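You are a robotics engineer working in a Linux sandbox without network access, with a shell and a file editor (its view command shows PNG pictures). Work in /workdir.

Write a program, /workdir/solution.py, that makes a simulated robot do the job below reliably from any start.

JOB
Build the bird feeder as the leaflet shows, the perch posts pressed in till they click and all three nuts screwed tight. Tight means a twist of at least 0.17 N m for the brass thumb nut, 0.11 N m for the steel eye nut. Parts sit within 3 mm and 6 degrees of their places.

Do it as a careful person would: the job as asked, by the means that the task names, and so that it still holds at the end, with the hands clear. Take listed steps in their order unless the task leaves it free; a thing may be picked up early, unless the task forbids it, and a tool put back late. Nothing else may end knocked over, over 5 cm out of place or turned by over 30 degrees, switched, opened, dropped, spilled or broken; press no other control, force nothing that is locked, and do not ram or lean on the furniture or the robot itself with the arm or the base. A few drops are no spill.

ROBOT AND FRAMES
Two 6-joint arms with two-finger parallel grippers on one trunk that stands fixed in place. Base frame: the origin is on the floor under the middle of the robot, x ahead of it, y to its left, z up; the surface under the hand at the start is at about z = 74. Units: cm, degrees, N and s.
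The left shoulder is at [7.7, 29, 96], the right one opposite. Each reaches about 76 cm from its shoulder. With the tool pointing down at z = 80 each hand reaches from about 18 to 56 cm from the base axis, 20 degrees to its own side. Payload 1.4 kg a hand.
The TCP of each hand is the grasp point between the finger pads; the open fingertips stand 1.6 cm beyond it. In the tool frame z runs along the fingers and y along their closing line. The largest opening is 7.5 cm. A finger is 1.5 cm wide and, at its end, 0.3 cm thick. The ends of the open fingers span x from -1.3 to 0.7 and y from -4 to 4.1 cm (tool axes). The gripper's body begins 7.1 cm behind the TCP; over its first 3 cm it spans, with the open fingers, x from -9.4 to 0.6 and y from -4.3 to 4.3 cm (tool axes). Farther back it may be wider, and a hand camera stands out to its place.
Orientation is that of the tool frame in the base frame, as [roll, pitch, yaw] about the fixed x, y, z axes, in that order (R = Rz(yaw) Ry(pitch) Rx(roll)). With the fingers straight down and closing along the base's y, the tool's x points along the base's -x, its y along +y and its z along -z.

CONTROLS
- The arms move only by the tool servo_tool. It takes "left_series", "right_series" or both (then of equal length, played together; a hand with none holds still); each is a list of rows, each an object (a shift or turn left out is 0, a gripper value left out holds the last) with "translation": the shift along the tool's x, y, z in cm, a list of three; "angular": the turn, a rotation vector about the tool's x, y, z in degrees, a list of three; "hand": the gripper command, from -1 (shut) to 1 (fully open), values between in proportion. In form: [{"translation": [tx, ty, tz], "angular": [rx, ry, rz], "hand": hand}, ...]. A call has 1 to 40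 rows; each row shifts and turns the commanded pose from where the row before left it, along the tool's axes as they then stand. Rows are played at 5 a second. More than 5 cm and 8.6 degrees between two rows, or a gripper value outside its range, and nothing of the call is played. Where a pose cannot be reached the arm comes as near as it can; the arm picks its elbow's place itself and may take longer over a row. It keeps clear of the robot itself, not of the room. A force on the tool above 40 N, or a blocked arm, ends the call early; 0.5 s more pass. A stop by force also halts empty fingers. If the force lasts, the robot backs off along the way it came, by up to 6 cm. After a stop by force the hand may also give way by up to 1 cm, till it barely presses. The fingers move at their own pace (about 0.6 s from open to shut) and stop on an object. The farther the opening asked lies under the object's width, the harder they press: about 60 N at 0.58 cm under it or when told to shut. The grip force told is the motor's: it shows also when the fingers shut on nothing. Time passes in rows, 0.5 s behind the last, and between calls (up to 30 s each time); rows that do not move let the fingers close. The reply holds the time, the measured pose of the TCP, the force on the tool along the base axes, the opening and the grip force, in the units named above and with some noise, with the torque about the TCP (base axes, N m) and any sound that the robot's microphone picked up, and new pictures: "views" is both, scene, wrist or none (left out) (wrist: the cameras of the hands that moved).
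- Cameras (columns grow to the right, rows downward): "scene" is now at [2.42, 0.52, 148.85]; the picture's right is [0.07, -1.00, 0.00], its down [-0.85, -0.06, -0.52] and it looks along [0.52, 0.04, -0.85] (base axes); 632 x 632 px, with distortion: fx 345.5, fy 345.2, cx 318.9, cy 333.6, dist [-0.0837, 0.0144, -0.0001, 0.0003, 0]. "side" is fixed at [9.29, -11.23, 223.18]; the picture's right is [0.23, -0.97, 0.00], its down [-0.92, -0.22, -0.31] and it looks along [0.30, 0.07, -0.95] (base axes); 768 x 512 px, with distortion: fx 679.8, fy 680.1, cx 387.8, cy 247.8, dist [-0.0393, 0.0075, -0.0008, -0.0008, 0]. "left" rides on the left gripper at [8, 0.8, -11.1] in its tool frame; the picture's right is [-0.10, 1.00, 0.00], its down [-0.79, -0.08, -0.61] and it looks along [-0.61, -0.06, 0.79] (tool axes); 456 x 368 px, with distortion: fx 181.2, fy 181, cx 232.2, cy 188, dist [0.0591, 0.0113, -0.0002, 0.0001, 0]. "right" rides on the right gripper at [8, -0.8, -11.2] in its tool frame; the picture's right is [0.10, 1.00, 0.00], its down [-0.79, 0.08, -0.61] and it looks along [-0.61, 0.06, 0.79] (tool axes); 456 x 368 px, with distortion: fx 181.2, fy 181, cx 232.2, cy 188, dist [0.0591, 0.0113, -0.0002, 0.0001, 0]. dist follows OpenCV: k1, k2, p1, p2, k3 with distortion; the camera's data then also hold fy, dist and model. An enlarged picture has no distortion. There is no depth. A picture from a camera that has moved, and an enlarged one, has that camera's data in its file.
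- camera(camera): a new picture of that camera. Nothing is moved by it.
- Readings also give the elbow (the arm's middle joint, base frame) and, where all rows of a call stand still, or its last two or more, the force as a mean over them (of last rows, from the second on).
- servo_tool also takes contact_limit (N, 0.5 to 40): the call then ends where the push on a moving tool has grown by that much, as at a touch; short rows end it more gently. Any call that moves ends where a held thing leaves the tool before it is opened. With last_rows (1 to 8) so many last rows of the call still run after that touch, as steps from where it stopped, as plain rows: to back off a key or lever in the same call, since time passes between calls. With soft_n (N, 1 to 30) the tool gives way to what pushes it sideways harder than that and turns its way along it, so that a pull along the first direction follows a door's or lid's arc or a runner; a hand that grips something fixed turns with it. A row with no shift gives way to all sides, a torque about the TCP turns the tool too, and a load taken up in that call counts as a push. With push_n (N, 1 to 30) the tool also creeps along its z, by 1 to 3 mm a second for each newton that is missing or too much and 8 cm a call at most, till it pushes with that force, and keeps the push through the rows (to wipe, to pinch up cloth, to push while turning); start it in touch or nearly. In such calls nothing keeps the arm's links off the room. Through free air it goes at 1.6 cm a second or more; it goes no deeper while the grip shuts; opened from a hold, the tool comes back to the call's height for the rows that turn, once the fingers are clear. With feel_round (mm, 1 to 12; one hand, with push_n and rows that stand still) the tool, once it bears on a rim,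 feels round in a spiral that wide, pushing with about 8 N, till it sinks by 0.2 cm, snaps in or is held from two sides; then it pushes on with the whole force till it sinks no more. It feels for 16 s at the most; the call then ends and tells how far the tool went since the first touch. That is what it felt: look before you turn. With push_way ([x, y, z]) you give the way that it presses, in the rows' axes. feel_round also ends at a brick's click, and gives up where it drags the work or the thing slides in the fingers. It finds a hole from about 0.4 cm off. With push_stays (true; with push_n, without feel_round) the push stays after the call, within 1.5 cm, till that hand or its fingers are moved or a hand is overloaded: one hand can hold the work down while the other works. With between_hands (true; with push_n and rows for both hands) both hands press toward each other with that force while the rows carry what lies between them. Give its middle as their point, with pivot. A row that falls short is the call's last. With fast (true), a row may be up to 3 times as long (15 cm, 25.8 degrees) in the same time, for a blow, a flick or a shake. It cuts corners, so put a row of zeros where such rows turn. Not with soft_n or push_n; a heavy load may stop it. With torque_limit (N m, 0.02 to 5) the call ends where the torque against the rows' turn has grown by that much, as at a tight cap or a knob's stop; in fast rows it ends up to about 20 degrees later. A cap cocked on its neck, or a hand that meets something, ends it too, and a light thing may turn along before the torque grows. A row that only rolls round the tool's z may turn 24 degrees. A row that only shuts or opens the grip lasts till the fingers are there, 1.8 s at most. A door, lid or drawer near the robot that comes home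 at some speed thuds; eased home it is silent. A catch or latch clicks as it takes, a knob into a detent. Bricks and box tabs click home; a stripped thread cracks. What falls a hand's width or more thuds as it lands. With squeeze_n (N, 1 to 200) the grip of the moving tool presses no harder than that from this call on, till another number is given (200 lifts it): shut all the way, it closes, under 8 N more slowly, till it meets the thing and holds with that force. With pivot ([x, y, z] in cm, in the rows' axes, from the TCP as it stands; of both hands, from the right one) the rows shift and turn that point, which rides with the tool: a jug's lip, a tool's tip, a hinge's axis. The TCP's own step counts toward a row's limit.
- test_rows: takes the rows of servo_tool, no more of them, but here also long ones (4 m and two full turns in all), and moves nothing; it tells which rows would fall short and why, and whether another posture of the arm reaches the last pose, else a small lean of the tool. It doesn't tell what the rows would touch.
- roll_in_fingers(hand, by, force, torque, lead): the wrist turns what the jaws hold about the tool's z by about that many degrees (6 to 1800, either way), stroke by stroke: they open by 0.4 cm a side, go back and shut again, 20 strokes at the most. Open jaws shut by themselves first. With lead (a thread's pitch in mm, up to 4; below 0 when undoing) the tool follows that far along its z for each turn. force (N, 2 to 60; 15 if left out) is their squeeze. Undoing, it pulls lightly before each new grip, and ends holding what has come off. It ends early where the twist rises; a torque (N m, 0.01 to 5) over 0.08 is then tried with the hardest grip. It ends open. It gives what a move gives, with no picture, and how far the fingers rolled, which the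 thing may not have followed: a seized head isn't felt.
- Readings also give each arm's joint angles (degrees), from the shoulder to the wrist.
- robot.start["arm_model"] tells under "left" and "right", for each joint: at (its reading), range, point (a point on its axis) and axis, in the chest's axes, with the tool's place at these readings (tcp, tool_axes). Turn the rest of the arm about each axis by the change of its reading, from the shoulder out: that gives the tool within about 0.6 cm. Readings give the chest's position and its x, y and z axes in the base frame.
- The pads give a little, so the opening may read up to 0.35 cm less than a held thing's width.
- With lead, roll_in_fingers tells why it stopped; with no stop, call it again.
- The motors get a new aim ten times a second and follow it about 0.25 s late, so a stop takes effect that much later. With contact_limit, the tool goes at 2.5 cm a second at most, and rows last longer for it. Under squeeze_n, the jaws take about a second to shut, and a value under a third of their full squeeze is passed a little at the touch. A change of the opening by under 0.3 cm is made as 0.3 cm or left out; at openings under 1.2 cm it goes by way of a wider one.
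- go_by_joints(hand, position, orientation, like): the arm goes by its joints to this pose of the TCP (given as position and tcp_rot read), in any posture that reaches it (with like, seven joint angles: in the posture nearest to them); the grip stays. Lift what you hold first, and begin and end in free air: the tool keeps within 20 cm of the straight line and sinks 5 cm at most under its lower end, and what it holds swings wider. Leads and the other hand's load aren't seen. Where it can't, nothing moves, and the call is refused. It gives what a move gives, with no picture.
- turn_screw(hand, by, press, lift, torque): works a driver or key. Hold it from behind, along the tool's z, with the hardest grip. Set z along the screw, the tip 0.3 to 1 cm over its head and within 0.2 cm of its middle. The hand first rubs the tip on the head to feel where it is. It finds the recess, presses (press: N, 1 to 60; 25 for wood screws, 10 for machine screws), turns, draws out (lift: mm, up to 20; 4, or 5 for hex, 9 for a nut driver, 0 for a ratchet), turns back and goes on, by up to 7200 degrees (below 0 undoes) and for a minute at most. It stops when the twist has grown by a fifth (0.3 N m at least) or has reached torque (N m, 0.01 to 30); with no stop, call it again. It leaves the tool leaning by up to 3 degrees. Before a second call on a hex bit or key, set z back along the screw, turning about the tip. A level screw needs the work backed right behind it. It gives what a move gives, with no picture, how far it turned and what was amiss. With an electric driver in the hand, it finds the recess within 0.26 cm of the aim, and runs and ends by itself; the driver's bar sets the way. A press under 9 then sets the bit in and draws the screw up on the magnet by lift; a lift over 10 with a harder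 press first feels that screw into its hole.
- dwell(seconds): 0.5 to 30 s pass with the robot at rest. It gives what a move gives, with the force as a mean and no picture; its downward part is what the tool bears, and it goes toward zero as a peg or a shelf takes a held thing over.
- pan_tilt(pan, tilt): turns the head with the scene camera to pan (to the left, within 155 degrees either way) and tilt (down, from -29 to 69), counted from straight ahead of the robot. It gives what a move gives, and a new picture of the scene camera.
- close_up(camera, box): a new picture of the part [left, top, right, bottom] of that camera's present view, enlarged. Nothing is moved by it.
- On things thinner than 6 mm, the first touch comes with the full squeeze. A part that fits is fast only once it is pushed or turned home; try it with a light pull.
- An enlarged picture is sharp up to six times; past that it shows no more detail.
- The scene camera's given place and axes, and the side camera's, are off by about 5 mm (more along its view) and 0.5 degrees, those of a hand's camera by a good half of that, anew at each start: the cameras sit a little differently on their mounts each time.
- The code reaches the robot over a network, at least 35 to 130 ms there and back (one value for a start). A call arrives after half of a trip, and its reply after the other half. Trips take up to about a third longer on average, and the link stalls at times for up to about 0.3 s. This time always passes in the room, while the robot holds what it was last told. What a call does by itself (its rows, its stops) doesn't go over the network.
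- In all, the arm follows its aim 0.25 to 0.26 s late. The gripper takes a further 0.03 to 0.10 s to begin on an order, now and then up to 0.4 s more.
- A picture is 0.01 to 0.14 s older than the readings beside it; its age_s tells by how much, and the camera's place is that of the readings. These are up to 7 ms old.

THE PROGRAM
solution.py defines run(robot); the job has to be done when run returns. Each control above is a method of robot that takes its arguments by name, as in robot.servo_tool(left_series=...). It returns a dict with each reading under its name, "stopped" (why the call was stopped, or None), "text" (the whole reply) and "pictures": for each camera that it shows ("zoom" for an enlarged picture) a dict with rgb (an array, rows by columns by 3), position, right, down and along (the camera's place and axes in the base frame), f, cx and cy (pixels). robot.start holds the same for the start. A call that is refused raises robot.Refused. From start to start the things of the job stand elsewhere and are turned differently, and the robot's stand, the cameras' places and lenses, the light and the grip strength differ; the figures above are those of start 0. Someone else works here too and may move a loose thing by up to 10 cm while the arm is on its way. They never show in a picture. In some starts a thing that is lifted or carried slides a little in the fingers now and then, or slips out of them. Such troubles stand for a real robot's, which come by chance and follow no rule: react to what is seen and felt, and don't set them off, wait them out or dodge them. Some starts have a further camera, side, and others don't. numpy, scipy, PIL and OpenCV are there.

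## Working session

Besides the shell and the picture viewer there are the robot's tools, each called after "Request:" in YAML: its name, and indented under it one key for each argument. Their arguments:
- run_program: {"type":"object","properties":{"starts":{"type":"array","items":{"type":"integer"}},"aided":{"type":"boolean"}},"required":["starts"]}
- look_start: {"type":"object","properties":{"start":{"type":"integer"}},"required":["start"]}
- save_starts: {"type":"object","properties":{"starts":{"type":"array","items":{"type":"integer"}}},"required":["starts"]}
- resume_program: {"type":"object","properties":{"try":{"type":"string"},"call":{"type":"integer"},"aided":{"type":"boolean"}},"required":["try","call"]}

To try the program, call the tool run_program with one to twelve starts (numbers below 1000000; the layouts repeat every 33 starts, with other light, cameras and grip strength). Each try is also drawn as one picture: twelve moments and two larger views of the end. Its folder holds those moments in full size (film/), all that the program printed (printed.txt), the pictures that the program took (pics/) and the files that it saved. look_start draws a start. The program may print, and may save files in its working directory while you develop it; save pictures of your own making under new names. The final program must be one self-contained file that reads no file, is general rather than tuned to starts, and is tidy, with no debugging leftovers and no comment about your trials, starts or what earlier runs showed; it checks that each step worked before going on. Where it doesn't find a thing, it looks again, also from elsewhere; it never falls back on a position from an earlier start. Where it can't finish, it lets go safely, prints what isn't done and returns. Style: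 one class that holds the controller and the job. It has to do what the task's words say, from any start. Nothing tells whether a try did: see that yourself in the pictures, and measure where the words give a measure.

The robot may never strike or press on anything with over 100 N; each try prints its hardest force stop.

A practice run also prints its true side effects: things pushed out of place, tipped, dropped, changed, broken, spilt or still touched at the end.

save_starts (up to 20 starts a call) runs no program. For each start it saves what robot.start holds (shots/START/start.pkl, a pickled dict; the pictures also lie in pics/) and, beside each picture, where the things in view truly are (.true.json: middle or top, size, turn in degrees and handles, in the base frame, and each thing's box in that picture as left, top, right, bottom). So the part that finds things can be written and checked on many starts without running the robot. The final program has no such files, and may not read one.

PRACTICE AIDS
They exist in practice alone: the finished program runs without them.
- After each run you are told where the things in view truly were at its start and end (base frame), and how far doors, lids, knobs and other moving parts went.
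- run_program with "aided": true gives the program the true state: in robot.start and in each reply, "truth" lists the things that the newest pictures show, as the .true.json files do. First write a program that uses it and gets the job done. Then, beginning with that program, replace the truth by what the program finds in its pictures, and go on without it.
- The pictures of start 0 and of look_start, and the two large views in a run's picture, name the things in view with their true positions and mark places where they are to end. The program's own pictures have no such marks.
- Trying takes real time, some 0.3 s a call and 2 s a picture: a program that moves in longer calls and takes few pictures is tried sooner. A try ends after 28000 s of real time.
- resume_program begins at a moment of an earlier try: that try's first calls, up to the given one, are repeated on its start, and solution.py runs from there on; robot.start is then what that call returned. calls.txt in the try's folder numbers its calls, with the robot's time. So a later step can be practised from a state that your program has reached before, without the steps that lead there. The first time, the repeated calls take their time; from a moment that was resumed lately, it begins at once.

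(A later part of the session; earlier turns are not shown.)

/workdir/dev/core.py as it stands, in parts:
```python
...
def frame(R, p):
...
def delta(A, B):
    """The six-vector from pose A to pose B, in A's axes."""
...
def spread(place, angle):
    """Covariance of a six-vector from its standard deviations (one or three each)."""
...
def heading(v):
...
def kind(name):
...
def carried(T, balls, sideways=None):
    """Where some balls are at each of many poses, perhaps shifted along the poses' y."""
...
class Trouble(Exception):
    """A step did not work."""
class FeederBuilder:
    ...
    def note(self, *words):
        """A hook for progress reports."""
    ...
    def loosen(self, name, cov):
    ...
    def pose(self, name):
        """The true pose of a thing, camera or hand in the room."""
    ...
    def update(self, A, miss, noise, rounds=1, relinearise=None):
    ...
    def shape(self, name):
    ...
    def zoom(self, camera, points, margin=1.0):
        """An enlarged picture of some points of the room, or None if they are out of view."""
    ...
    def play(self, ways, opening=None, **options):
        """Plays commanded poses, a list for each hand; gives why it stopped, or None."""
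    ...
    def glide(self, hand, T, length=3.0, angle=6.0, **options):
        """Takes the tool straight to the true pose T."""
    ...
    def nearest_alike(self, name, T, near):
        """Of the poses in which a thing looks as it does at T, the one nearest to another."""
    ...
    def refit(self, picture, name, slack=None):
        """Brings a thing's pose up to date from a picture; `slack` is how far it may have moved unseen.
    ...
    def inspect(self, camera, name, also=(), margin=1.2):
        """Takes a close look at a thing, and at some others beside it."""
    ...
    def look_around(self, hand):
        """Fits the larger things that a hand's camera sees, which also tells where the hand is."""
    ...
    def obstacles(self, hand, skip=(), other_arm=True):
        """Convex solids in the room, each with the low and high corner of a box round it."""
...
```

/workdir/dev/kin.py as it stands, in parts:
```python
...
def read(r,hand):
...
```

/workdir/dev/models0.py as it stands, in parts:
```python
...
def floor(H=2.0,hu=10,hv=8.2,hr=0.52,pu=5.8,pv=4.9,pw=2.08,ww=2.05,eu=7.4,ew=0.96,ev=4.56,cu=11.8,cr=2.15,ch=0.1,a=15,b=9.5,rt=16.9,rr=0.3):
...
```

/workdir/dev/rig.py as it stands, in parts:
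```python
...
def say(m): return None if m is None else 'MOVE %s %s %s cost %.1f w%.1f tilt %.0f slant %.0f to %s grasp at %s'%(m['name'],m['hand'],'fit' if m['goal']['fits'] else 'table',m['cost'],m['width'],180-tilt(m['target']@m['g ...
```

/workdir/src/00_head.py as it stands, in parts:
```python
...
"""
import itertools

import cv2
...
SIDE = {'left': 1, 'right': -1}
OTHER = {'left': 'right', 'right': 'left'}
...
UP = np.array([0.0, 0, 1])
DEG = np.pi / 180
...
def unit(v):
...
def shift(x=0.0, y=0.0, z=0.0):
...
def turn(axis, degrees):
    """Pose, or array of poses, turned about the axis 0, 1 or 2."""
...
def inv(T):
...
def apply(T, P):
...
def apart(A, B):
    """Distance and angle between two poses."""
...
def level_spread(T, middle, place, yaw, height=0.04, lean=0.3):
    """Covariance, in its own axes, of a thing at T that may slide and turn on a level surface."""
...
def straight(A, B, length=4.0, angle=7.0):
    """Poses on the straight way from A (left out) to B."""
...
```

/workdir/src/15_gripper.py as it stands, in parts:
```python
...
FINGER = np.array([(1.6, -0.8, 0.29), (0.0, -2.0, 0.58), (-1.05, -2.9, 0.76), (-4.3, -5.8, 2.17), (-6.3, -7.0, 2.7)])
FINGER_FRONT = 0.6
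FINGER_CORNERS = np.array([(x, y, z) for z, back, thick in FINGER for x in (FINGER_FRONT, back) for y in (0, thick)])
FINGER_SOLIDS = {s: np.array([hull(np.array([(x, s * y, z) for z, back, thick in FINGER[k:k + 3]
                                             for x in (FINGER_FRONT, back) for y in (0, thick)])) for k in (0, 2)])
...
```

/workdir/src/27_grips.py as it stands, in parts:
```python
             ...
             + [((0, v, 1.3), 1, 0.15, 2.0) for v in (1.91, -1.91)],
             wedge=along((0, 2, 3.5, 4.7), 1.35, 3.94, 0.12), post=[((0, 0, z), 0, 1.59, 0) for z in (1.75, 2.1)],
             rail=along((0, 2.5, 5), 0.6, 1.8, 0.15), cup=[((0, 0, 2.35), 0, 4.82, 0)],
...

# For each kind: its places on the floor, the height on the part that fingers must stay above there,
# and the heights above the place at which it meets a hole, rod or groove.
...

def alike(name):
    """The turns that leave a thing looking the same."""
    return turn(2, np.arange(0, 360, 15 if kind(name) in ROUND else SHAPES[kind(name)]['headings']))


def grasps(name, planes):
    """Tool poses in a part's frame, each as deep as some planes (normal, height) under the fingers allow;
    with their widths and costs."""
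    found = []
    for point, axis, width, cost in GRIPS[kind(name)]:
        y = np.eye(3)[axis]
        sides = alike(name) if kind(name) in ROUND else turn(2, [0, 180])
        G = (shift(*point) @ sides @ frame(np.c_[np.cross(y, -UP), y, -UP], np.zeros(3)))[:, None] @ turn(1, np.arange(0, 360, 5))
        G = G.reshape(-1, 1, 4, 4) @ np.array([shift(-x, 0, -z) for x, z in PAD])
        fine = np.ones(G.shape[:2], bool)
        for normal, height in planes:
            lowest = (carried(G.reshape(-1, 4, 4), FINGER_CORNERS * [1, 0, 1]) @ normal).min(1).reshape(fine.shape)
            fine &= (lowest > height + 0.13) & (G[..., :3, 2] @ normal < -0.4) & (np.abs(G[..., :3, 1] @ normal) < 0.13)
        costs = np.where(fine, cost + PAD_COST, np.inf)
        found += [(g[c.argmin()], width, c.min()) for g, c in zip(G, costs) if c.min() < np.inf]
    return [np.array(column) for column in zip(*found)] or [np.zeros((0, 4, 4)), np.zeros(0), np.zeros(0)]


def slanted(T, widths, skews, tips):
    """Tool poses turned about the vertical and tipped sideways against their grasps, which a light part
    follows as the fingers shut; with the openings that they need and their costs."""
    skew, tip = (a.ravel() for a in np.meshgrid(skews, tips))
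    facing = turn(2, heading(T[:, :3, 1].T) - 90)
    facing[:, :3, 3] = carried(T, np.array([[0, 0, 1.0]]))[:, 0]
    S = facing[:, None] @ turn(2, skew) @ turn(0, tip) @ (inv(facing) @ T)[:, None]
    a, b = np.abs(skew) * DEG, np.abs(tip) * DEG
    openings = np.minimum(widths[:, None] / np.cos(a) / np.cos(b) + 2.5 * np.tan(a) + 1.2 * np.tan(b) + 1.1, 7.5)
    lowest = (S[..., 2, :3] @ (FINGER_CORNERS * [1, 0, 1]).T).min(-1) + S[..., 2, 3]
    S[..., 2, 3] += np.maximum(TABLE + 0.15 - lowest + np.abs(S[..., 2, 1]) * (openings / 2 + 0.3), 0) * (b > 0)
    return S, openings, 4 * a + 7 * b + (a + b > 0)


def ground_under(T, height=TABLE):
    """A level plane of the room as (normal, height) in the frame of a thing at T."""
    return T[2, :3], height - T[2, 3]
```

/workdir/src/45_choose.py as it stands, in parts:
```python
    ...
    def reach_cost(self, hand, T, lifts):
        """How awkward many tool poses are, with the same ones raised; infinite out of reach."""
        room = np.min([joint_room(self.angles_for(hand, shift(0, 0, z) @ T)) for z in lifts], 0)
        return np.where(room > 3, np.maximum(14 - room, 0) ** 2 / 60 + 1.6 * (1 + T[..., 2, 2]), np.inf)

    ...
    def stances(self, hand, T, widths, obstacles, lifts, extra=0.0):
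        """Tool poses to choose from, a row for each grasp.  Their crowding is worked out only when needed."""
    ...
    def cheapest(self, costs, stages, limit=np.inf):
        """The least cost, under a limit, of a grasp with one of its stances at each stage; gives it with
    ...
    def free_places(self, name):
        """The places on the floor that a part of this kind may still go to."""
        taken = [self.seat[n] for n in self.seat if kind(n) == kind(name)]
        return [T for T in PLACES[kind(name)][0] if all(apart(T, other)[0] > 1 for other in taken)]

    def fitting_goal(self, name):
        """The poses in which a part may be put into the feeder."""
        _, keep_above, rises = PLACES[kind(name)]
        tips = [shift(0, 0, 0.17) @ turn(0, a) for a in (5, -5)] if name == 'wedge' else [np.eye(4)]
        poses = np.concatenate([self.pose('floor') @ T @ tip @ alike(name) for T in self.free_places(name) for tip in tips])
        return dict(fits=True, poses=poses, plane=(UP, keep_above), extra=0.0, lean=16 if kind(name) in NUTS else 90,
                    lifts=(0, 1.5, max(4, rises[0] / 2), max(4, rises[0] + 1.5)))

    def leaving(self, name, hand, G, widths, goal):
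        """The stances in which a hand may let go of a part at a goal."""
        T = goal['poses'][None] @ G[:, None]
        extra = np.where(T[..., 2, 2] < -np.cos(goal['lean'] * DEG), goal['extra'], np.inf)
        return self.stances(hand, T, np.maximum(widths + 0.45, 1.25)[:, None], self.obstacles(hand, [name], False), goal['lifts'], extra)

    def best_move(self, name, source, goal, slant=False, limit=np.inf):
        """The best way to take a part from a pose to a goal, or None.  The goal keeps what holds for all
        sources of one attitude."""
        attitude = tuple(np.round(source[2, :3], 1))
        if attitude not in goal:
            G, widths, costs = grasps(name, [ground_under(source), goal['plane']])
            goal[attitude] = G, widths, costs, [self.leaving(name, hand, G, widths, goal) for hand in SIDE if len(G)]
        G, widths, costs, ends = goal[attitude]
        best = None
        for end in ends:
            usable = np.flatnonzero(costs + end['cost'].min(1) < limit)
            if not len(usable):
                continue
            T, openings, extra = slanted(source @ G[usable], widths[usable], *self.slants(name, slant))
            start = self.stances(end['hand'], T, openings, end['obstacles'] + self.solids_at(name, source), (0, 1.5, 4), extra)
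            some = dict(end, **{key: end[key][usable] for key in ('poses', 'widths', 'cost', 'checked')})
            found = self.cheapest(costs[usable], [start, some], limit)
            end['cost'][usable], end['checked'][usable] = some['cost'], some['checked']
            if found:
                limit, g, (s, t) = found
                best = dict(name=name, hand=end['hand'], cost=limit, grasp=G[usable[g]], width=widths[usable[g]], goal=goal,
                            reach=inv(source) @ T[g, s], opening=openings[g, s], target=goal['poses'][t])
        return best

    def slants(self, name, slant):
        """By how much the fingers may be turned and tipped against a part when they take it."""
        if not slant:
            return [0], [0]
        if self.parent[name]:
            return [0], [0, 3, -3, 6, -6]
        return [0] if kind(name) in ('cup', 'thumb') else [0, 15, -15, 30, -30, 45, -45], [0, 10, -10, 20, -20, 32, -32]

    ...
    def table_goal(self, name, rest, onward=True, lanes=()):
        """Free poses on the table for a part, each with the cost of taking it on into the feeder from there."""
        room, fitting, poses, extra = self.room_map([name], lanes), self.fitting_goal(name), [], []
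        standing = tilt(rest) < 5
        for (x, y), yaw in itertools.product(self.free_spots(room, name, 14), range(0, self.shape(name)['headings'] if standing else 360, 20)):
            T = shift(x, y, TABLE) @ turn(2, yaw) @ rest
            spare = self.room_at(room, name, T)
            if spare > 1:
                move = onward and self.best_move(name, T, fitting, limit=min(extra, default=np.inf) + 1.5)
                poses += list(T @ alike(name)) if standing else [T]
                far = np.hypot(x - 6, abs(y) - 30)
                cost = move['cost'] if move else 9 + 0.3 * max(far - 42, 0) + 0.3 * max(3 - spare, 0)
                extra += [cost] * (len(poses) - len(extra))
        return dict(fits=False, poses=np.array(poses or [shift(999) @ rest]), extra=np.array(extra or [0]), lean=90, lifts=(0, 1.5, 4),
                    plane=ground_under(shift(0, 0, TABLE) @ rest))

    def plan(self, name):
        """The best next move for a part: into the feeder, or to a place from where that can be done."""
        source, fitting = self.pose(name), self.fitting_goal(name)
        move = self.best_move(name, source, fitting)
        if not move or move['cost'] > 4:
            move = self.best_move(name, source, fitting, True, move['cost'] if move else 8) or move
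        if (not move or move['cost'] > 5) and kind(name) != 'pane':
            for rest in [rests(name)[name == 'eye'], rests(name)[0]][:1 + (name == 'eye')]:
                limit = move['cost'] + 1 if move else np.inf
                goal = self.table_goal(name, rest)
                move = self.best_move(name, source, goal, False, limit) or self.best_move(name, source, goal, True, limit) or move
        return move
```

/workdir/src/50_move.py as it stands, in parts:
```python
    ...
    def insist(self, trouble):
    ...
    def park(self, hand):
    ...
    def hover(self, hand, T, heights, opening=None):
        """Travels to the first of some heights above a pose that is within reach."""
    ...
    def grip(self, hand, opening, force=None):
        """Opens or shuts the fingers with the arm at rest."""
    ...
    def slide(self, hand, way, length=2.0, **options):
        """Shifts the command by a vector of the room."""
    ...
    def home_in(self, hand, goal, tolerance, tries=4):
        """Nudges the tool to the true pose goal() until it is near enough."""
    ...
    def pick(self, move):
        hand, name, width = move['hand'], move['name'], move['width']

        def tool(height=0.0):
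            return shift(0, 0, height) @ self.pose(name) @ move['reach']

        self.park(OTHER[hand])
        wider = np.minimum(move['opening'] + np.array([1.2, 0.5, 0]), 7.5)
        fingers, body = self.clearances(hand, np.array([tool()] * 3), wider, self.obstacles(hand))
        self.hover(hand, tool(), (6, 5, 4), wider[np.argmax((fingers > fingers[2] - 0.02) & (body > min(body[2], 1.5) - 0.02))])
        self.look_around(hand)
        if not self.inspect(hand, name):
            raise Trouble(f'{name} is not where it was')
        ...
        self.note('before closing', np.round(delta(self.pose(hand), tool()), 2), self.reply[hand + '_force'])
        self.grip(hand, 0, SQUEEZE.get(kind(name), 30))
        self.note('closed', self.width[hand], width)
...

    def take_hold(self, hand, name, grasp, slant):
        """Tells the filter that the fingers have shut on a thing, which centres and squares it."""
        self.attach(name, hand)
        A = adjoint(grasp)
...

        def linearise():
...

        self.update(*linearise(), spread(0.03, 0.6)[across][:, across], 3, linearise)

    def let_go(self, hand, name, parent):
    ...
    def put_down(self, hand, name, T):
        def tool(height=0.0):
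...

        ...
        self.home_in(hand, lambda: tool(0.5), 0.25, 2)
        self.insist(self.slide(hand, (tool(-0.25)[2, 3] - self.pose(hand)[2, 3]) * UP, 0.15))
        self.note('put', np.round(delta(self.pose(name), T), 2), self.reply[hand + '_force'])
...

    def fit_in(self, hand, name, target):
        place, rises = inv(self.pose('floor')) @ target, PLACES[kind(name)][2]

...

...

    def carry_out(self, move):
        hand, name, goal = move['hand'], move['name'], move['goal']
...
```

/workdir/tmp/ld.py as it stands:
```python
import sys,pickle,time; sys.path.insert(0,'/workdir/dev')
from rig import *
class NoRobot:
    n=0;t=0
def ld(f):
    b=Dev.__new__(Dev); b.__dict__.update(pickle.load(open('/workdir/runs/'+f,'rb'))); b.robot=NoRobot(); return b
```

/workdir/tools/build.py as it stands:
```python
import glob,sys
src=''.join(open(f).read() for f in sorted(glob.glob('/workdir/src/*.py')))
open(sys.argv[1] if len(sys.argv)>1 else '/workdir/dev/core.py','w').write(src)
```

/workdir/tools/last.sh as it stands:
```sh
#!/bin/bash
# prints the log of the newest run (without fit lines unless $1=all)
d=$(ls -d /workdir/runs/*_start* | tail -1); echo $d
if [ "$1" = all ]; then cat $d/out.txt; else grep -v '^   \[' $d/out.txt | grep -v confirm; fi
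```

```bash
cd /workdir
python3 - <<'EOF'
import re
p='/workdir/src/50_move.py'; s=open(p).read()
i=s.index('    def fit_in(self'); j=s.index('    def carry_out(self')
s=s[:i]+'''    def over(self, name, place, height=0.0):
        """The tool pose that holds a part some way above a place on the floor."""
        return self.pose('floor') @ shift(0, 0, height) @ place @ inv(self.value[name])

    def offsets(self, name, place):
        """How far the feet of a part are from where they belong, in the floor's axes."""
        feet = PLACES[kind(name)].feet
        return apply(inv(self.pose('floor')) @ self.pose(name), feet) - apply(place, feet)

    def sight(self, camera, name):
        """Takes close looks at a part over the floor, and at the floor round its feet."""
        T, feet = self.pose(name), PLACES[kind(name)].feet
        self.loosen('floor', level_spread(self.pose('floor'), np.zeros(3), 0.02, 0.1, 0, 0))
        seen = [self.inspect(camera, name, ['floor'], 2.5)]
        for foot in feet if np.ptp(feet[:, 0]) > 13 else []:
            picture = self.zoom(camera, apply(T, [foot]), 3.5)
            if picture is not None:
                self.refit(picture, 'floor')
                seen.append(self.refit(picture, name))
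        return any(seen)

    def lead_in(self, hand, name, place, rise):
        """Lowers a part into the mouth of a hole or groove, or onto a rod, `rise` above its place.
        While it bears on the rim, it is lifted and tried again, each time a little farther aside."""
        depth, reach = min(rise - 0.15, 0.6), max(np.abs(PLACES[kind(name)].feet).max(), 4)
        for attempt in range(16):
            x, y, yaw = self.rng.normal(0, 0.012 * attempt * (attempt > 1), 3)
            aim = place @ shift(x, y, 0) @ turn(2, yaw / reach / DEG)
            if attempt % 4 == 0:
                self.sight('scene', name)
            if attempt % 2 == 0:
                self.sight(hand, name)
            self.home_in(hand, lambda: self.over(name, aim, rise + 0.3), 0.09)
            self.note('aimed', attempt, self.offsets(name, place).ravel())
            self.insist(self.slide(hand, -(self.offsets(name, place)[:, 2].mean() - rise + depth) * UP, 0.2))
            self.note('pushed', self.offsets(name, place).ravel(), self.reply[hand + '_force'])
            if self.offsets(name, place)[:, 2].mean() < rise - depth / 2:
                self.sight(hand, name)
                self.note('seen', self.offsets(name, place).ravel())
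                if self.offsets(name, place)[:, 2].max() < rise - depth / 3:
                    return
            self.insist(self.slide(hand, (depth + 0.3) * UP, 0.45))
        raise Trouble(f'{name} does not go in')

    def lower(self, hand, name, place, height):
        """Takes a part that has been led in straight down to some height above its place."""
        for _ in range(12):
            left = self.offsets(name, place)[:, 2].mean() - height
            if left < 0.25:
                return
            self.insist(self.slide(hand, -min(left, 3) * UP, 0.5))
            self.note('lowered', self.offsets(name, place).ravel(), self.reply[hand + '_force'])
            if left > 3 or self.offsets(name, place)[:, 2].mean() - height > 0.25:
                self.sight(hand, name)
                if self.offsets(name, place)[:, 2].mean() - height > left - 0.15:
                    break
        raise Trouble(f'{name} jams')

    def fit_in(self, hand, name, target):
        place, rises = inv(self.pose('floor')) @ target, PLACES[kind(name)].rises
        self.hover(hand, self.over(name, place), rises[0] + np.array([4, 2.5, 1.5]))
        self.loosen('floor', level_spread(self.pose('floor'), np.zeros(3), 0.05, 0.2, 0, 0))
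        self.look_around(hand)
        self.sight(hand, name)
        self.insist(self.glide(hand, self.over(name, place, rises[0] + 0.5), 1.5))
        for rise, below in zip(rises, rises[1:] + [-0.3]):
            self.lead_in(hand, name, place, rise)
            if kind(name) not in NUTS:
                self.lower(hand, name, place, below + 0.4)
        self.let_go(hand, name, 'floor')
        self.seat[name] = min(self.free_places(name), key=lambda T: apart(T, place)[0])
        self.insist(self.slide(hand, 4 * UP, 1.0))
        self.sight(hand, name)
        self.note('left at', self.offsets(name, self.nearest_alike(name, self.seat[name], self.value[name])).ravel())

    def steep_grasp(self, name, poses, width):
        """The hand, and the best of some tool poses in a thing's frame, to take hold of it where it is."""
        T, best = (self.pose(name) @ poses)[:, None], None
        for hand in SIDE:
            stage = self.stances(hand, T, width, self.obstacles(hand, [name], False), (0, 1.5, 4))
            found = self.cheapest(3 * (1 + T[:, 0, 2, 2]), [stage], best[0] if best else np.inf)
            best = (found[0], hand, poses[found[1]]) if found else best
        if not best:
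            raise Trouble(f'{name} is out of reach')
        return best[1:]

    def press_post(self, name):
        """Takes a post from above and presses it down till it clicks."""
        poses = shift(0, 0, 2.6) @ turn(2, np.arange(0, 360, 15))[:, None] @ turn(1, 180 + np.arange(-30, 31, 5))
        hand, G = self.steep_grasp(name, poses.reshape(-1, 4, 4), 3.0)
        self.park(OTHER[hand])
        self.hover(hand, self.pose(name) @ G, (5, 4), 3.0)
        self.look_around(hand)
        self.sight(hand, name)
        self.insist(self.glide(hand, self.pose(name) @ G, 1.0))
        self.sight(hand, name)
        self.home_in(hand, lambda: self.pose(name) @ G, 0.12, 2)
        self.grip(hand, 0, SQUEEZE['post'])
        start, clicked = self.command[hand], False
        for _ in range(14):
            stopped = self.slide(hand, -0.35 * UP, 0.18)
            clicked = 'snap' in self.reply['text']
            self.note('press', self.reading[hand][:3, 3], self.reply[hand + '_force'], clicked)
            if clicked or stopped or self.reply[hand + '_force'][2] > 34:
                break
        self.play({hand: straight(self.command[hand], start, 0.7)})
        self.grip(hand, 3.0)
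        self.insist(self.slide(hand, 4 * UP, 1.0))
        return clicked

'''+s[j:]
open(p,'w').write(s)
p='/workdir/src/27_grips.py'; s=open(p).read()
i=s.index('# For each kind: its places'); j=s.index('def alike')
s=s[:i]+'''
def fitting(poses, keep_above, rises, x=0.0, y=0.0):
    return Fitting(poses, keep_above, rises, np.unique([(x, y, 0), (-x, -y, 0)], axis=0))


# For each kind: its places on the floor, the height on the part that fingers must stay above there,
# the heights above the place at which it meets a hole, rod or groove, and its points that meet them.
Fitting = collections.namedtuple('Fitting', 'poses keep_above rises feet')
PLACES = dict(pan=fitting([shift(0, v, 0.97) for v in (4.9, -4.9)], 0.8, [0.73], 5.7),
              wedge=fitting([shift(0, 0, 0.97)], 0.8, [0.73], 5.7),
              post=fitting([shift(u, v, 0.97) for u in (10, -10) for v in (8.2, -8.2)], 0.78, [0.73]),
              rail=fitting([shift(0, v, 3.74) for v in (8.2, -8.2)], 0, [1.28], 10),
              cup=fitting([shift(u, 0, 0.97) for u in (11.8, -11.8)], 0.8, [0.73]),
              end=fitting([turn(2, a) @ shift(-7.4, 0, 0.97) for a in (0, 180)], 1.4, [15.93, 0.73], 0, 4.4),
              pane=fitting([shift(0, v, 3.97) for v in (3.39, -3.39)], 1.4, [8.0], 6.9),
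              roof=fitting([shift(0, 0, 9.77)], 4.45, [3.43], 7.4), bar=fitting([shift(0, 0, 15.27)], 0, [1.63], 7.4),
              thumb=fitting([shift(u, 0, 16.06) for u in (7.4, -7.4)], 0, [0.84]), eye=fitting([shift(0, 0, 16.06)], 0, [0.8]))


'''+s[j:]
open(p,'w').write(s)
p='/workdir/src/00_head.py'; s=open(p).read()
s=s.replace('import itertools\n','import collections\nimport itertools\n'); open(p,'w').write(s)
p='/workdir/src/45_choose.py'; s=open(p).read()
s=s.replace("PLACES[kind(name)][0]","PLACES[kind(name)].poses").replace("_, keep_above, rises = PLACES[kind(name)]","_, keep_above, rises, _ = PLACES[kind(name)]")
s=s.replace('''        return np.where(room > 3, np.maximum(14 - room, 0) ** 2 / 60 + 1.6 * (1 + T[..., 2, 2]), np.inf)''',
'''        flat_sight = np.maximum(T[..., 2, :3] @ SIGHT + 0.68, 0)
        return np.where(room > 3, np.maximum(14 - room, 0) ** 2 / 60 + 1.6 * (1 + T[..., 2, 2]) + 5 * flat_sight, np.inf)''')
open(p,'w').write(s)
p='/workdir/src/15_gripper.py'; s=open(p).read()
s=s.replace("FINGER_FRONT = 0.6\n","FINGER_FRONT = 0.6\nSIGHT = unit([-8, 0, 12])   # from the hand's camera to the fingertips\n"); open(p,'w').write(s)
EOF
tools/mk.py 015_start8 143 "
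for n in b.seat: b.enter(n,b.nearest_alike(n,min(PLACES[kind(n)].poses,key=lambda T:apart(T,b.seat[n])[0]),b.value[n]),spread(0.05,0.5),'floor')
for n in ['post 3','post 1','post 2','post 4']:
    do(n); print('CLICK',b.press_post(n)); b.snap(n+' pressed')
do('rail 1','rail 2')
"
```

```text
(no output)
```

Request:
resume_program:
  try: "015_start8"
  call: 143

```text
start 8: the program ran to its end; ended at 326 s after 146 calls; force stops 0; side effects: none; picture: runs/019_start8/film.png
truly, at the start (base frame, cm): feeder floor middle [42.5, 3.3, 82.5], turned -92.0 degrees; seed wedge middle [28.0, 10.3, 75.8], turned -86.0 degrees; steel seed pan middle [28.4, -21.2, 74.9], turned -83.0 degrees; blue water cup middle [62.6, -37.9, 75.5], turned -53.0 degrees; perch rail middle [33.9, 35.2, 74.5], turned -88.0 degrees; hopper end middle [51.8, -17.8, 80.8], turned -91.0 degrees; clear hopper pane middle [48.9, -28.4, 78.4], turned -91.0 degrees; steel seed pan middle [47.9, -48.7, 74.9], turned -139.0 degrees; blue water cup middle [35.8, -30.5, 75.5], turned 6.0 degrees; perch rail middle [38.7, 34.5, 74.5], turned -90.0 degrees; hopper end middle [51.5, -39.0, 80.8], turned 89.0 degrees; clear hopper pane middle [54.5, -28.5, 78.4], turned -91.0 degrees; green feeder roof middle [53.0, 30.3, 76.7], turned -171.0 degrees; hanger bar middle [26.4, 31.6, 74.8], turned -103.0 degrees; green perch post middle [29.8, -36.0, 74.8], turned 13.0 degrees; green perch post middle [28.0, -1.5, 74.8], turned 91.0 degrees
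truly, at the end (base frame, cm): feeder floor middle [42.6, 3.3, 82.5], turned -92.0 degrees; seed wedge middle [42.6, 3.3, 76.8], turned -91.0 degrees; steel seed pan middle [47.5, 3.1, 75.9], turned -92.0 degrees; blue water cup middle [62.6, -37.9, 75.5], turned -53.0 degrees; perch rail middle [33.9, 35.2, 74.5], turned -88.0 degrees; hopper end middle [51.8, -17.8, 80.8], turned -91.0 degrees; clear hopper pane middle [48.9, -28.4, 78.4], turned -91.0 degrees; steel seed pan middle [37.6, 3.3, 75.9], turned -92.0 degrees; blue water cup middle [35.8, -30.5, 75.5], turned 6.0 degrees; perch rail middle [38.7, 34.5, 74.5], turned -90.0 degrees; hopper end middle [51.5, -39.0, 80.8], turned 89.0 degrees; clear hopper pane middle [54.5, -28.5, 78.4], turned -91.0 degrees; green feeder roof middle [53.0, 30.3, 76.7], turned -171.0 degrees; hanger bar middle [26.4, 31.6, 74.8], turned -103.0 degrees; green perch post middle [34.7, 13.5, 77.1], turned -100.0 degrees; green perch post middle [34.1, -6.5, 77.1], turned 100.0 degrees
```

```bash
cd /workdir && tools/last.sh
```

```text
/workdir/runs/019_start8
MOVE post 3 right table cost 5.7 w1.6 tilt 0 slant 0 to [ 30.   -20.98  74.8 ] grasp at [0.   1.05 1.65]
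#152 167s before closing [-0.01 -0.03 -0.01  0.   -0.01 -0.  ] [0.4, -0.8, 1.8]
#153 168s closed 1.46 1.59
#155 169s in hand [ 0.07  0.    0.01 -0.01  0.49  0.25]
SNAP 155  t=169
#162 179s put [ 0.16 -0.02  0.03 -0.    0.    0.  ] [-1.0, -4.1, 19.5]
SNAP 166 post 3 t=182
MOVE post 3 right fit cost 4.9 w1.6 tilt 50 slant 0 to [34.02 -6.38 75.06] grasp at [0.   1.12 2.71]
#176 193s before closing [ 0.08  0.08  0.03 -0.   -0.   -0.01] [-0.4, 1.6, 0.1]
#177 194s closed 1.45 1.59
#179 195s in hand [-0.09  0.    0.07 -0.12  0.23 -0.1 ]
SNAP 179  t=195
#188 210s aimed 0 [-0.   -0.01  1.07]
#189 212s pushed [ 0.11 -0.03  0.36] [-0.6, -1.1, 3.5]
#190 212s seen [ 0.02 -0.09  0.32]
#193 214s left at [0.08 0.02 0.28]
SNAP 193 post 3 t=214
#203 230s press [34.5  -6.21 77.65] [-1.2, 0.1, 8.5] False
#204 231s press [34.48 -6.24 77.61] [-1.0, 1.0, 11.5] False
#205 232s press [34.44 -6.23 77.45] [-1.3, 2.0, 17.6] True
CLICK True
SNAP 208 post 3 pressed t=235
MOVE post 1 right table cost 5.8 w1.6 tilt 0 slant 0 to [28.69 -1.9  74.8 ] grasp at [0.   1.05 1.65]
#217 244s before closing [-0.12 -0.05  0.02 -0.    0.   -0.  ] [-0.8, 0.6, 0.5]
#218 246s closed 1.46 1.59
#220 247s in hand [ 0.14 -0.    0.03  0.01 -0.61  0.15]
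SNAP 220  t=247
#226 254s put [-0.22 -0.    0.01 -0.    0.   -0.  ] [0.2, 1.4, 6.9]
SNAP 230 post 1 t=257
MOVE post 1 left fit cost 5.0 w1.6 tilt 45 slant 0 to [34.49 13.58 75.06] grasp at [0.   1.06 2.81]
#242 276s before closing [-0.03 -0.04 -0.04  0.01 -0.   -0.  ] [-0.1, 0.7, 0.3]
#243 277s closed 1.45 1.59
#245 278s in hand [ 0.14 -0.    0.1   0.05  0.85  0.04]
SNAP 245  t=278
#256 287s aimed 0 [0.06 0.1  1.03]
#257 289s pushed [-0.16  0.24  0.72] [-1.6, -0.5, 2.4]
#259 290s aimed 1 [-0.02 -0.06  1.07]
#260 292s pushed [-0.23 -0.08  0.28] [-0.7, 1.0, 1.3]
#261 292s seen [-0.03  0.01  0.31]
#264 294s left at [-0.07  0.04  0.11]
SNAP 264 post 1 t=294
#274 302s press [34.61 13.38 77.54] [-2.8, 0.8, 6.7] False
#275 304s press [34.63 13.47 77.38] [-1.8, -1.1, 12.7] True
CLICK True
SNAP 278 post 1 pressed t=307
MOVE post 2 left table cost 11.8 w1.6 tilt 0 slant 32 to [29.69 23.9  74.8 ] grasp at [0.   1.05 1.85]
#288 325s before closing [-0.08  0.04  0.02  0.    0.    0.  ] [1.1, -1.3, 2.2]
#289 326s closed 0.0 1.59
Traceback (most recent call last):
  File "solution.py", line 13, in run
    do(n); print('CLICK',b.press_post(n)); b.snap(n+' pressed')
    ~~^^^
  File "solution.py", line 8, in do
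    m=b.plan(n); print(say(m)); b.carry_out(m); b.snap(n)
                                ~~~~~~~~~~~^^^
  File "/workdir/dev/core.py", line 1860, in carry_out
    self.pick(move)
    ~~~~~~~~~^^^^^^
  File "/workdir/dev/core.py", line 1700, in pick
    raise Trouble(f'the fingers missed {name}')
core.Trouble: the fingers missed post 2
```

```bash
cd /workdir && tools/last.sh all | tail -16; tail -8 runs/019_start8/moves.txt | cut -c1-200; ls runs/019_start8/f0*.jpg | tail -5; k=$(ls runs/019_start8/f0*.jpg | tail -4 | sed 's/.*f0*\([0-9]*\).jpg/\1/' | tr '\n' ' '); tools/pics.py $k
```

```text
#288 325s before closing [-0.08  0.04  0.02  0.    0.    0.  ] [1.1, -1.3, 2.2]
#289 326s closed 0.0 1.59
Traceback (most recent call last):
  File "solution.py", line 13, in run
    do(n); print('CLICK',b.press_post(n)); b.snap(n+' pressed')
    ~~^^^
  File "solution.py", line 8, in do
    m=b.plan(n); print(say(m)); b.carry_out(m); b.snap(n)
                                ~~~~~~~~~~~^^^
  File "/workdir/dev/core.py", line 1860, in carry_out
    self.pick(move)
    ~~~~~~~~~^^^^^^
  File "/workdir/dev/core.py", line 1700, in pick
    raise Trouble(f'the fingers missed {name}')
core.Trouble: the fingers missed post 2

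277 305.2 servo_tool {} rows[1] l p[34.66, 13.31, 77.54] F[-1.5, 0.9, -0.5] M[-0.05, 0.02, 0.01] w2.96 f0.0
278 306.6 servo_tool {} rows[4] l p[34.67, 13.44, 81.62] F[-0.2, 1.0, -0.7] M[0.0, 0.01, 0.0] w2.96 f0.1
280 320.2 servo_tool {} rows[35] l p[62.07, -5.4, 82.87] F[-1.4, 0.5, -0.1] M[-0.01, 0.04, -0.04] w3.76 f0.0
283 321.6 servo_tool {} rows[2] l p[62.17, -5.41, 78.58] F[4.0, -2.3, -0.5] M[0.05, 0.04, -0.03] w3.76 f0.1
285 322.5 servo_tool {} rows[1] l p[62.43, -5.36, 78.79] F[-1.5, 0.1, 0.1] M[0.02, 0.02, 0.01] w3.76 f0.1
286 324.5 servo_tool {} rows[7] l p[62.54, -5.21, 76.84] F[-0.7, 0.8, 0.7] M[0.04, 0.04, 0.04] w3.76 f0.0
288 325.4 servo_tool {} rows[1] l p[62.47, -5.27, 76.8] F[1.1, -1.3, 2.2] M[-0.02, 0.07, 0.01] w3.76 f0.2
289 326.4 servo_tool {'squeeze_n': 50} rows[1] l p[62.75, -5.37, 77.15] F[-0.3, -0.9, 1.0] M[-0.03, -0.01, 0.01] w0.0 f42.1
runs/019_start8/f0181.jpg
runs/019_start8/f0183.jpg
runs/019_start8/f0187.jpg
runs/019_start8/f0188.jpg
runs/019_start8/f0189.jpg
```

View /workdir/tmp/a.jpg

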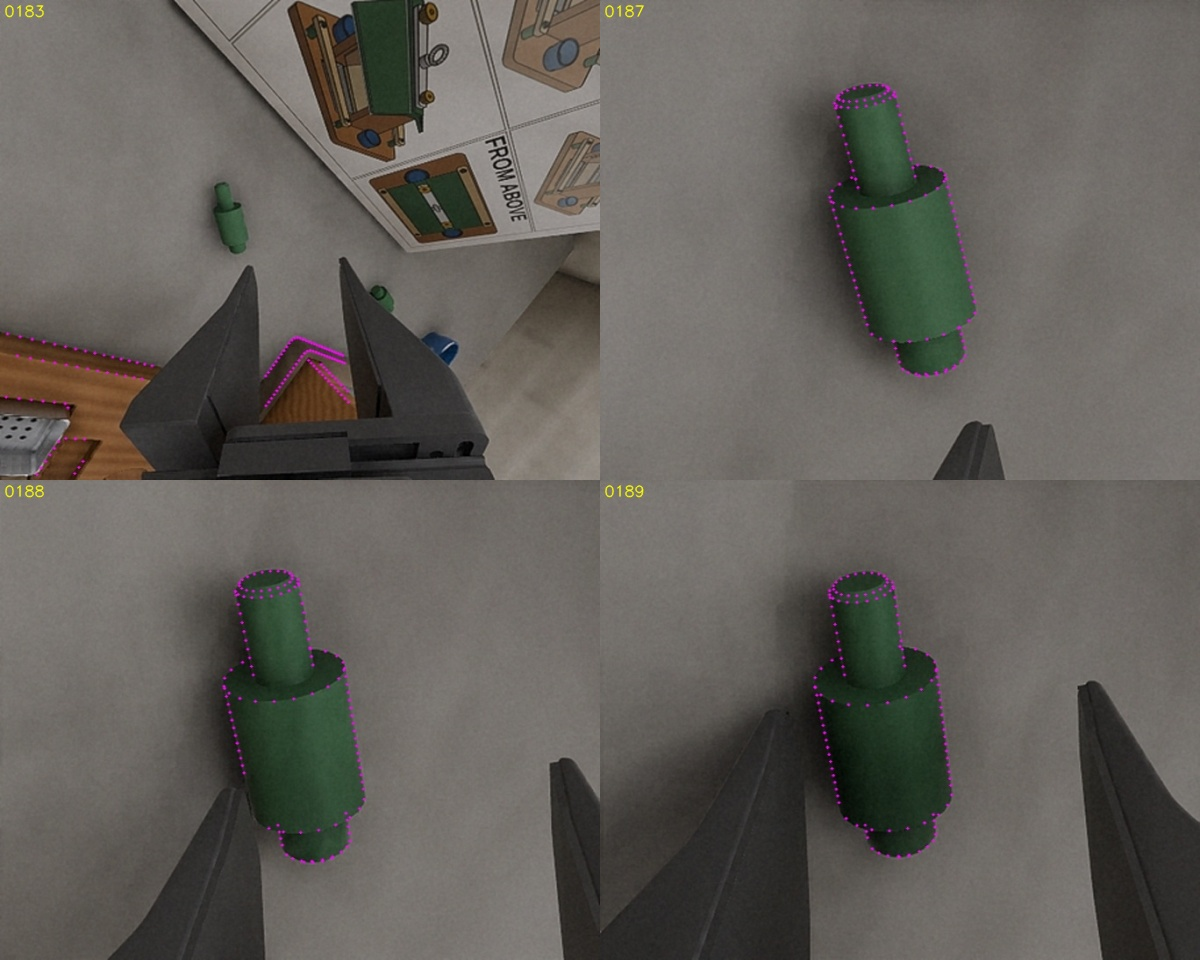

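View /workdir/runs/019_start8/film.png

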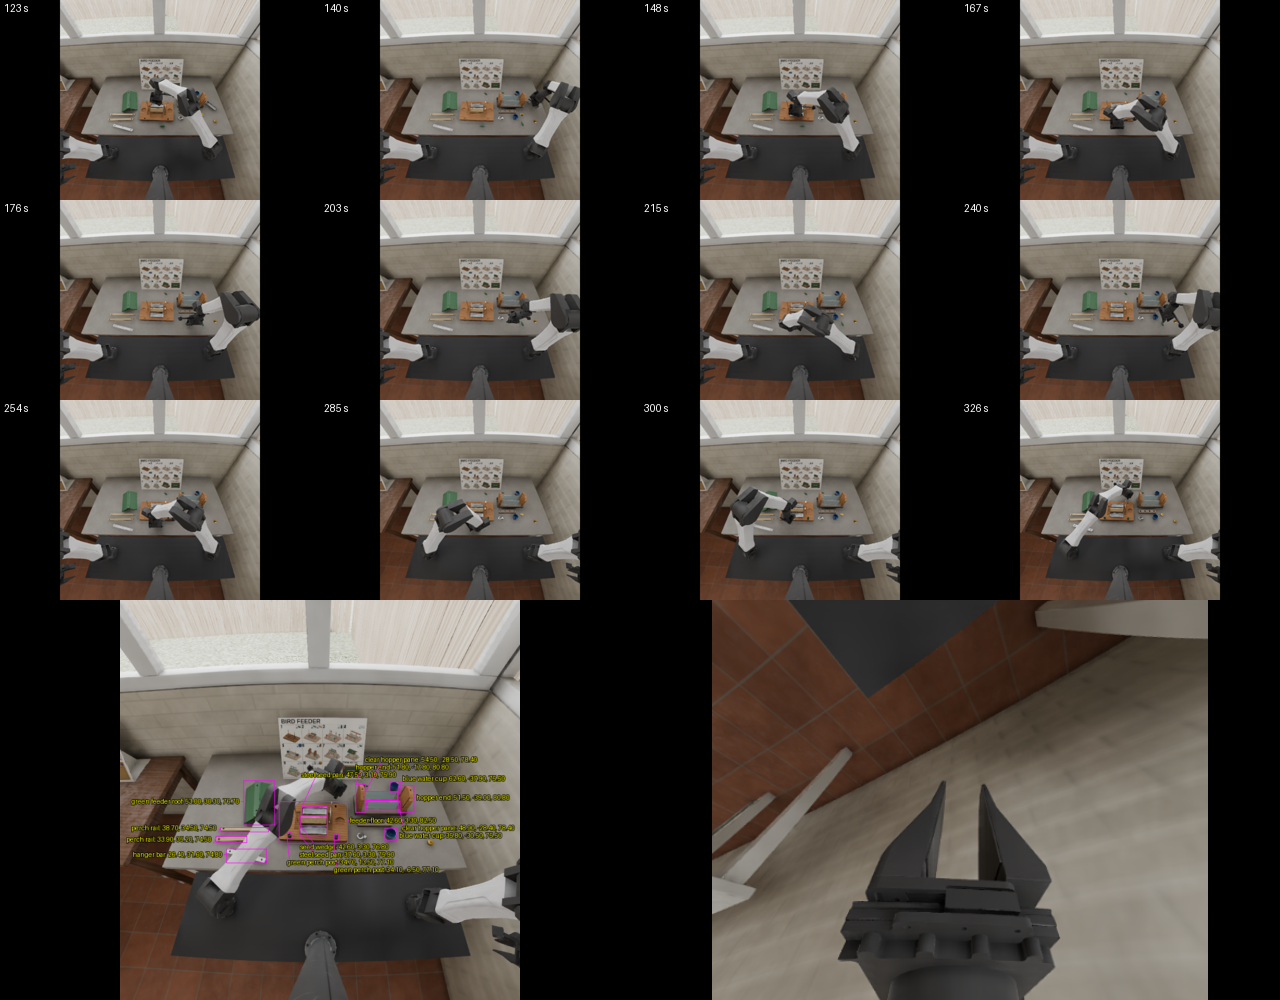

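```bash
cd /workdir && python3 - <<'EOF'
p='/workdir/src/27_grips.py'; s=open(p).read()
s=s.replace("post=[((0, 0, z), 0, 1.59, 0) for z in (1.75, 2.1)],","\n             post=[((0, 0, z), 0, 1.59, 0) for z in (1.75, 2.1)] + [((0, 0, 2.03), 2, 4.05, 0.6)],").replace("0.12), \n","0.12),\n")
old=s[s.index("        y = np.eye(3)[axis]"):s.index("        G = G.reshape(-1, 1, 4, 4)")]
s=s.replace(old,'''        y, z = np.eye(3)[axis], -np.eye(3)[2 if axis < 2 else 0]
        sides = turn(0, [0, 180]) if axis == 2 else alike(name) if kind(name) in ROUND else turn(2, [0, 180])
        G = (shift(*point) @ sides @ frame(np.c_[np.cross(y, z), y, z], np.zeros(3)))[:, None] @ turn(1, np.arange(0, 360, 5))
''')
old=s[s.index("def slanted"):s.index("def ground_under")]
s=s.replace(old,'''def slanted(T, widths, pinch_height, skews, tips):
    """Tool poses turned about the vertical and tipped sideways against their grasps, which a light part
    follows as the fingers shut; with the openings that they need and their costs."""
    skew, tip = (a.ravel() for a in np.meshgrid(skews, tips))
    facing = turn(2, heading(T[:, :3, 1].T) - 90)
    facing[:, :3, 3] = carried(T, np.array([[0, 0, 1.0]]))[:, 0]
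    S = facing[:, None] @ turn(2, skew) @ turn(0, tip) @ (inv(facing) @ T)[:, None]
    a, b = np.abs(skew) * DEG, np.abs(tip) * DEG
    openings = np.minimum(widths[:, None] / np.cos(a) / np.cos(b) + 2.0 * np.tan(a) + 1.1, 7.5)
    lowest = (S[..., 2, :3] @ (FINGER_CORNERS * [1, 0, 1]).T).min(-1) + S[..., 2, 3]
    rise = np.maximum(TABLE + 0.12 - lowest + np.abs(S[..., 2, 1]) * (openings / 2 + 0.3), 0) * (b > 0)
    S[..., 2, 3] += rise
    catches = (b == 0) | (lowest + rise < pinch_height - 0.15)
    return S, openings, np.where(catches, 3.5 * a + 8 * b + (a + b > 0), np.inf)


''')
open(p,'w').write(s)
p='/workdir/src/45_choose.py'; s=open(p).read()
s=s.replace("slanted(source @ G[usable], widths[usable], *self.slants(name, slant))","slanted(source @ G[usable], widths[usable], top - 0.5 * (kind(name) in ('post', 'eye')) - 0.2, *self.slants(name, slant))")
s=s.replace("        best = None\n        for end in ends:","        best, top = None, apply(source, self.shape(name)['corners'])[:, 2].max()\n        for end in ends:")
s=s.replace("[0, 10, -10, 20, -20, 32, -32]","[0, 8, -8, 15, -15, 24, -24]")
s=s.replace("limit = move['cost'] + 1 if move else np.inf","limit = move['cost'] - 1.5 if move else np.inf")
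open(p,'w').write(s)
p='/workdir/src/50_move.py'; s=open(p).read()
old=s[s.index("        self.grip(hand, 0, SQUEEZE.get(kind(name), 30))"):s.index("    def take_hold")]
s=s.replace(old,'''        for _ in range(3):
            self.grip(hand, 0, SQUEEZE.get(kind(name), 30))
            self.note('closed', self.width[hand], width)
            if self.width[hand] < width + 0.05:
                break
        if self.width[hand] < 0.55 * width - 0.1:
            raise Trouble(f'the fingers missed {name}')
        self.take_hold(hand, name, move['grasp'], apart(move['grasp'], move['reach'])[1], -0.45 < self.width[hand] - width < 0.1)
        self.insist(self.slide(hand, 4 * UP, 1.0))
        self.inspect(hand, name)
        self.note('in hand', np.round(delta(move['grasp'], inv(self.value[name])) * [1, 1, 1, 57, 57, 57], 2))

''').replace('''            if self.width[hand] < width + 0.05:
                break
''','''            if self.width[hand] < width + 0.1 or _ == 2:
                break
            self.grip(hand, self.width[hand] + 0.6)
''')
s=s.replace("def take_hold(self, hand, name, grasp, slant):","def take_hold(self, hand, name, grasp, slant, square):").replace("which centres and squares it","which centres and mostly squares it")
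s=s.replace("        self.update(*linearise(), spread(0.03, 0.6)[across][:, across], 3, linearise)","        self.update(*linearise(), (spread(0.03, 0.6) if square else spread(0.2, 20))[across][:, across], 3, linearise)")
s=s.replace("(tool(-0.25)[2, 3]","(tool(-0.12)[2, 3]")
open(p,'w').write(s)
EOF
tools/mk.py 019_start8 278 "
for n in ['post 2','post 4']:
    do(n); print('CLICK',b.press_post(n)); b.snap(n+' pressed')
do('rail 1','rail 2')
"; cat > tmp/t.py <<'EOF'
import sys; sys.path.insert(0,'/workdir/tmp')
from ld import *
b=ld('019_start8/snap0278.pkl')
for n in ['post 2','post 4']:
    print(b.pose(n)); t=time.time(); m=b.plan(n); print(say(m),time.time()-t)
    if m: print(b.pose(n)@m['reach'],m['opening'])
EOF
python3 tmp/t.py
```

```text
[[-0.75  0.    0.66 61.15]
 [ 0.66  0.    0.75 -6.56]
 [ 0.    1.   -0.   74.79]
 [ 0.    0.    0.    1.  ]]
MOVE post 2 left table cost 14.1 w4.0 tilt 45 slant 0 to [44.   39.98 74.8 ] grasp at [0.71 1.06 2.03] 1.6746153831481934
[[-0.53  0.66  0.53 61.96]
 [ 0.47  0.75 -0.47 -4.57]
 [-0.71 -0.   -0.71 75.85]
 [ 0.    0.    0.    1.  ]] 5.15
[[  0.99   0.    -0.17  64.22]
 [ -0.17   0.    -0.99 -20.35]
 [ -0.     1.     0.    74.79]
 [  0.     0.     0.     1.  ]]
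MOVE post 4 right table cost 9.1 w1.6 tilt 0 slant 15 to [ 30.69 -24.9   74.8 ] grasp at [0.   1.05 1.65] 1.7198097705841064
[[  0.17   0.95   0.26  63.68]
 [  0.99  -0.16  -0.04 -21.93]
 [ -0.     0.26  -0.97  76.1 ]
 [  0.     0.     0.     1.  ]] 2.7460891268520324
```

```bash
cd /workdir && python3 - <<'EOF'
p='/workdir/src/45_choose.py'; s=open(p).read()
s=s.replace("limit=min(extra, default=np.inf) + 1.5)","limit=min(extra, default=5) + 3)")
s=s.replace('''        flat_sight = np.maximum(T[..., 2, :3] @ SIGHT + 0.68, 0)
''','').replace(" + 5 * flat_sight","")
s=s.replace('''        extra = np.where(T[..., 2, 2] < -np.cos(goal['lean'] * DEG), goal['extra'], np.inf)
''','''        extra = np.where(T[..., 2, 2] < -np.cos(goal['lean'] * DEG), goal['extra'], np.inf)
        extra += (6 if goal['fits'] else 1) * np.maximum(T[..., 2, :3] @ SIGHT + 0.68, 0)
''')
open(p,'w').write(s)
EOF
python3 tools/build.py; python3 tmp/t.py
```

```text
[[-0.75  0.    0.66 61.15]
 [ 0.66  0.    0.75 -6.56]
 [ 0.    1.   -0.   74.79]
 [ 0.    0.    0.    1.  ]]
MOVE post 2 left table cost 10.4 w4.0 tilt 45 slant 0 to [44.   39.98 74.8 ] grasp at [0.71 1.06 2.03] 1.913012981414795
[[-0.53  0.66  0.53 61.96]
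 [ 0.47  0.75 -0.47 -4.57]
 [-0.71 -0.   -0.71 75.85]
 [ 0.    0.    0.    1.  ]] 5.15
[[  0.99   0.    -0.17  64.22]
 [ -0.17   0.    -0.99 -20.35]
 [ -0.     1.     0.    74.79]
 [  0.     0.     0.     1.  ]]
MOVE post 4 right table cost 9.7 w1.6 tilt 0 slant 15 to [ 30.69 -24.9   74.8 ] grasp at [0.   1.05 1.65] 2.055602550506592
[[  0.17   0.95   0.26  63.68]
 [  0.99  -0.16  -0.04 -21.93]
 [ -0.     0.26  -0.97  76.1 ]
 [  0.     0.     0.     1.  ]] 2.7460891268520324
```

Request:
resume_program:
  try: "019_start8"
  call: 278

```text
start 8: the program ran to its end; ended at 584 s after 229 calls; force stops 0; side effects: none; picture: runs/020_start8/film.png
truly, at the start (base frame, cm): feeder floor middle [42.5, 3.3, 82.5], turned -92.0 degrees; seed wedge middle [28.0, 10.3, 75.8], turned -86.0 degrees; steel seed pan middle [28.4, -21.2, 74.9], turned -83.0 degrees; blue water cup middle [62.6, -37.9, 75.5], turned -53.0 degrees; perch rail middle [33.9, 35.2, 74.5], turned -88.0 degrees; hopper end middle [51.8, -17.8, 80.8], turned -91.0 degrees; clear hopper pane middle [48.9, -28.4, 78.4], turned -91.0 degrees; steel seed pan middle [47.9, -48.7, 74.9], turned -139.0 degrees; blue water cup middle [35.8, -30.5, 75.5], turned 6.0 degrees; perch rail middle [38.7, 34.5, 74.5], turned -90.0 degrees; hopper end middle [51.5, -39.0, 80.8], turned 89.0 degrees; clear hopper pane middle [54.5, -28.5, 78.4], turned -91.0 degrees; green feeder roof middle [53.0, 30.3, 76.7], turned -171.0 degrees; hanger bar middle [26.4, 31.6, 74.8], turned -103.0 degrees; green perch post middle [29.8, -36.0, 74.8], turned 13.0 degrees; green perch post middle [28.0, -1.5, 74.8], turned 91.0 degrees
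truly, at the end (base frame, cm): feeder floor middle [42.6, 3.2, 82.5], turned -92.0 degrees; seed wedge middle [42.6, 3.3, 76.8], turned -91.0 degrees; steel seed pan middle [47.5, 3.1, 75.9], turned -92.0 degrees; blue water cup middle [62.6, -37.9, 75.5], turned -53.0 degrees; perch rail middle [50.8, 2.9, 78.4], turned -92.0 degrees; hopper end middle [51.8, -17.8, 80.8], turned -91.0 degrees; clear hopper pane middle [48.9, -28.4, 78.4], turned -91.0 degrees; steel seed pan middle [37.6, 3.3, 75.9], turned -92.0 degrees; blue water cup middle [35.8, -30.5, 75.5], turned 6.0 degrees; perch rail middle [34.4, 3.5, 78.3], turned 88.0 degrees; hopper end middle [51.5, -39.0, 80.8], turned 89.0 degrees; clear hopper pane middle [54.5, -28.5, 78.4], turned -91.0 degrees; green feeder roof middle [53.0, 30.3, 76.7], turned -171.0 degrees; hanger bar middle [26.4, 31.6, 74.8], turned -103.0 degrees; green perch post middle [34.7, 13.5, 77.1], turned -100.0 degrees; green perch post middle [34.1, -6.5, 77.1], turned 100.0 degrees
```

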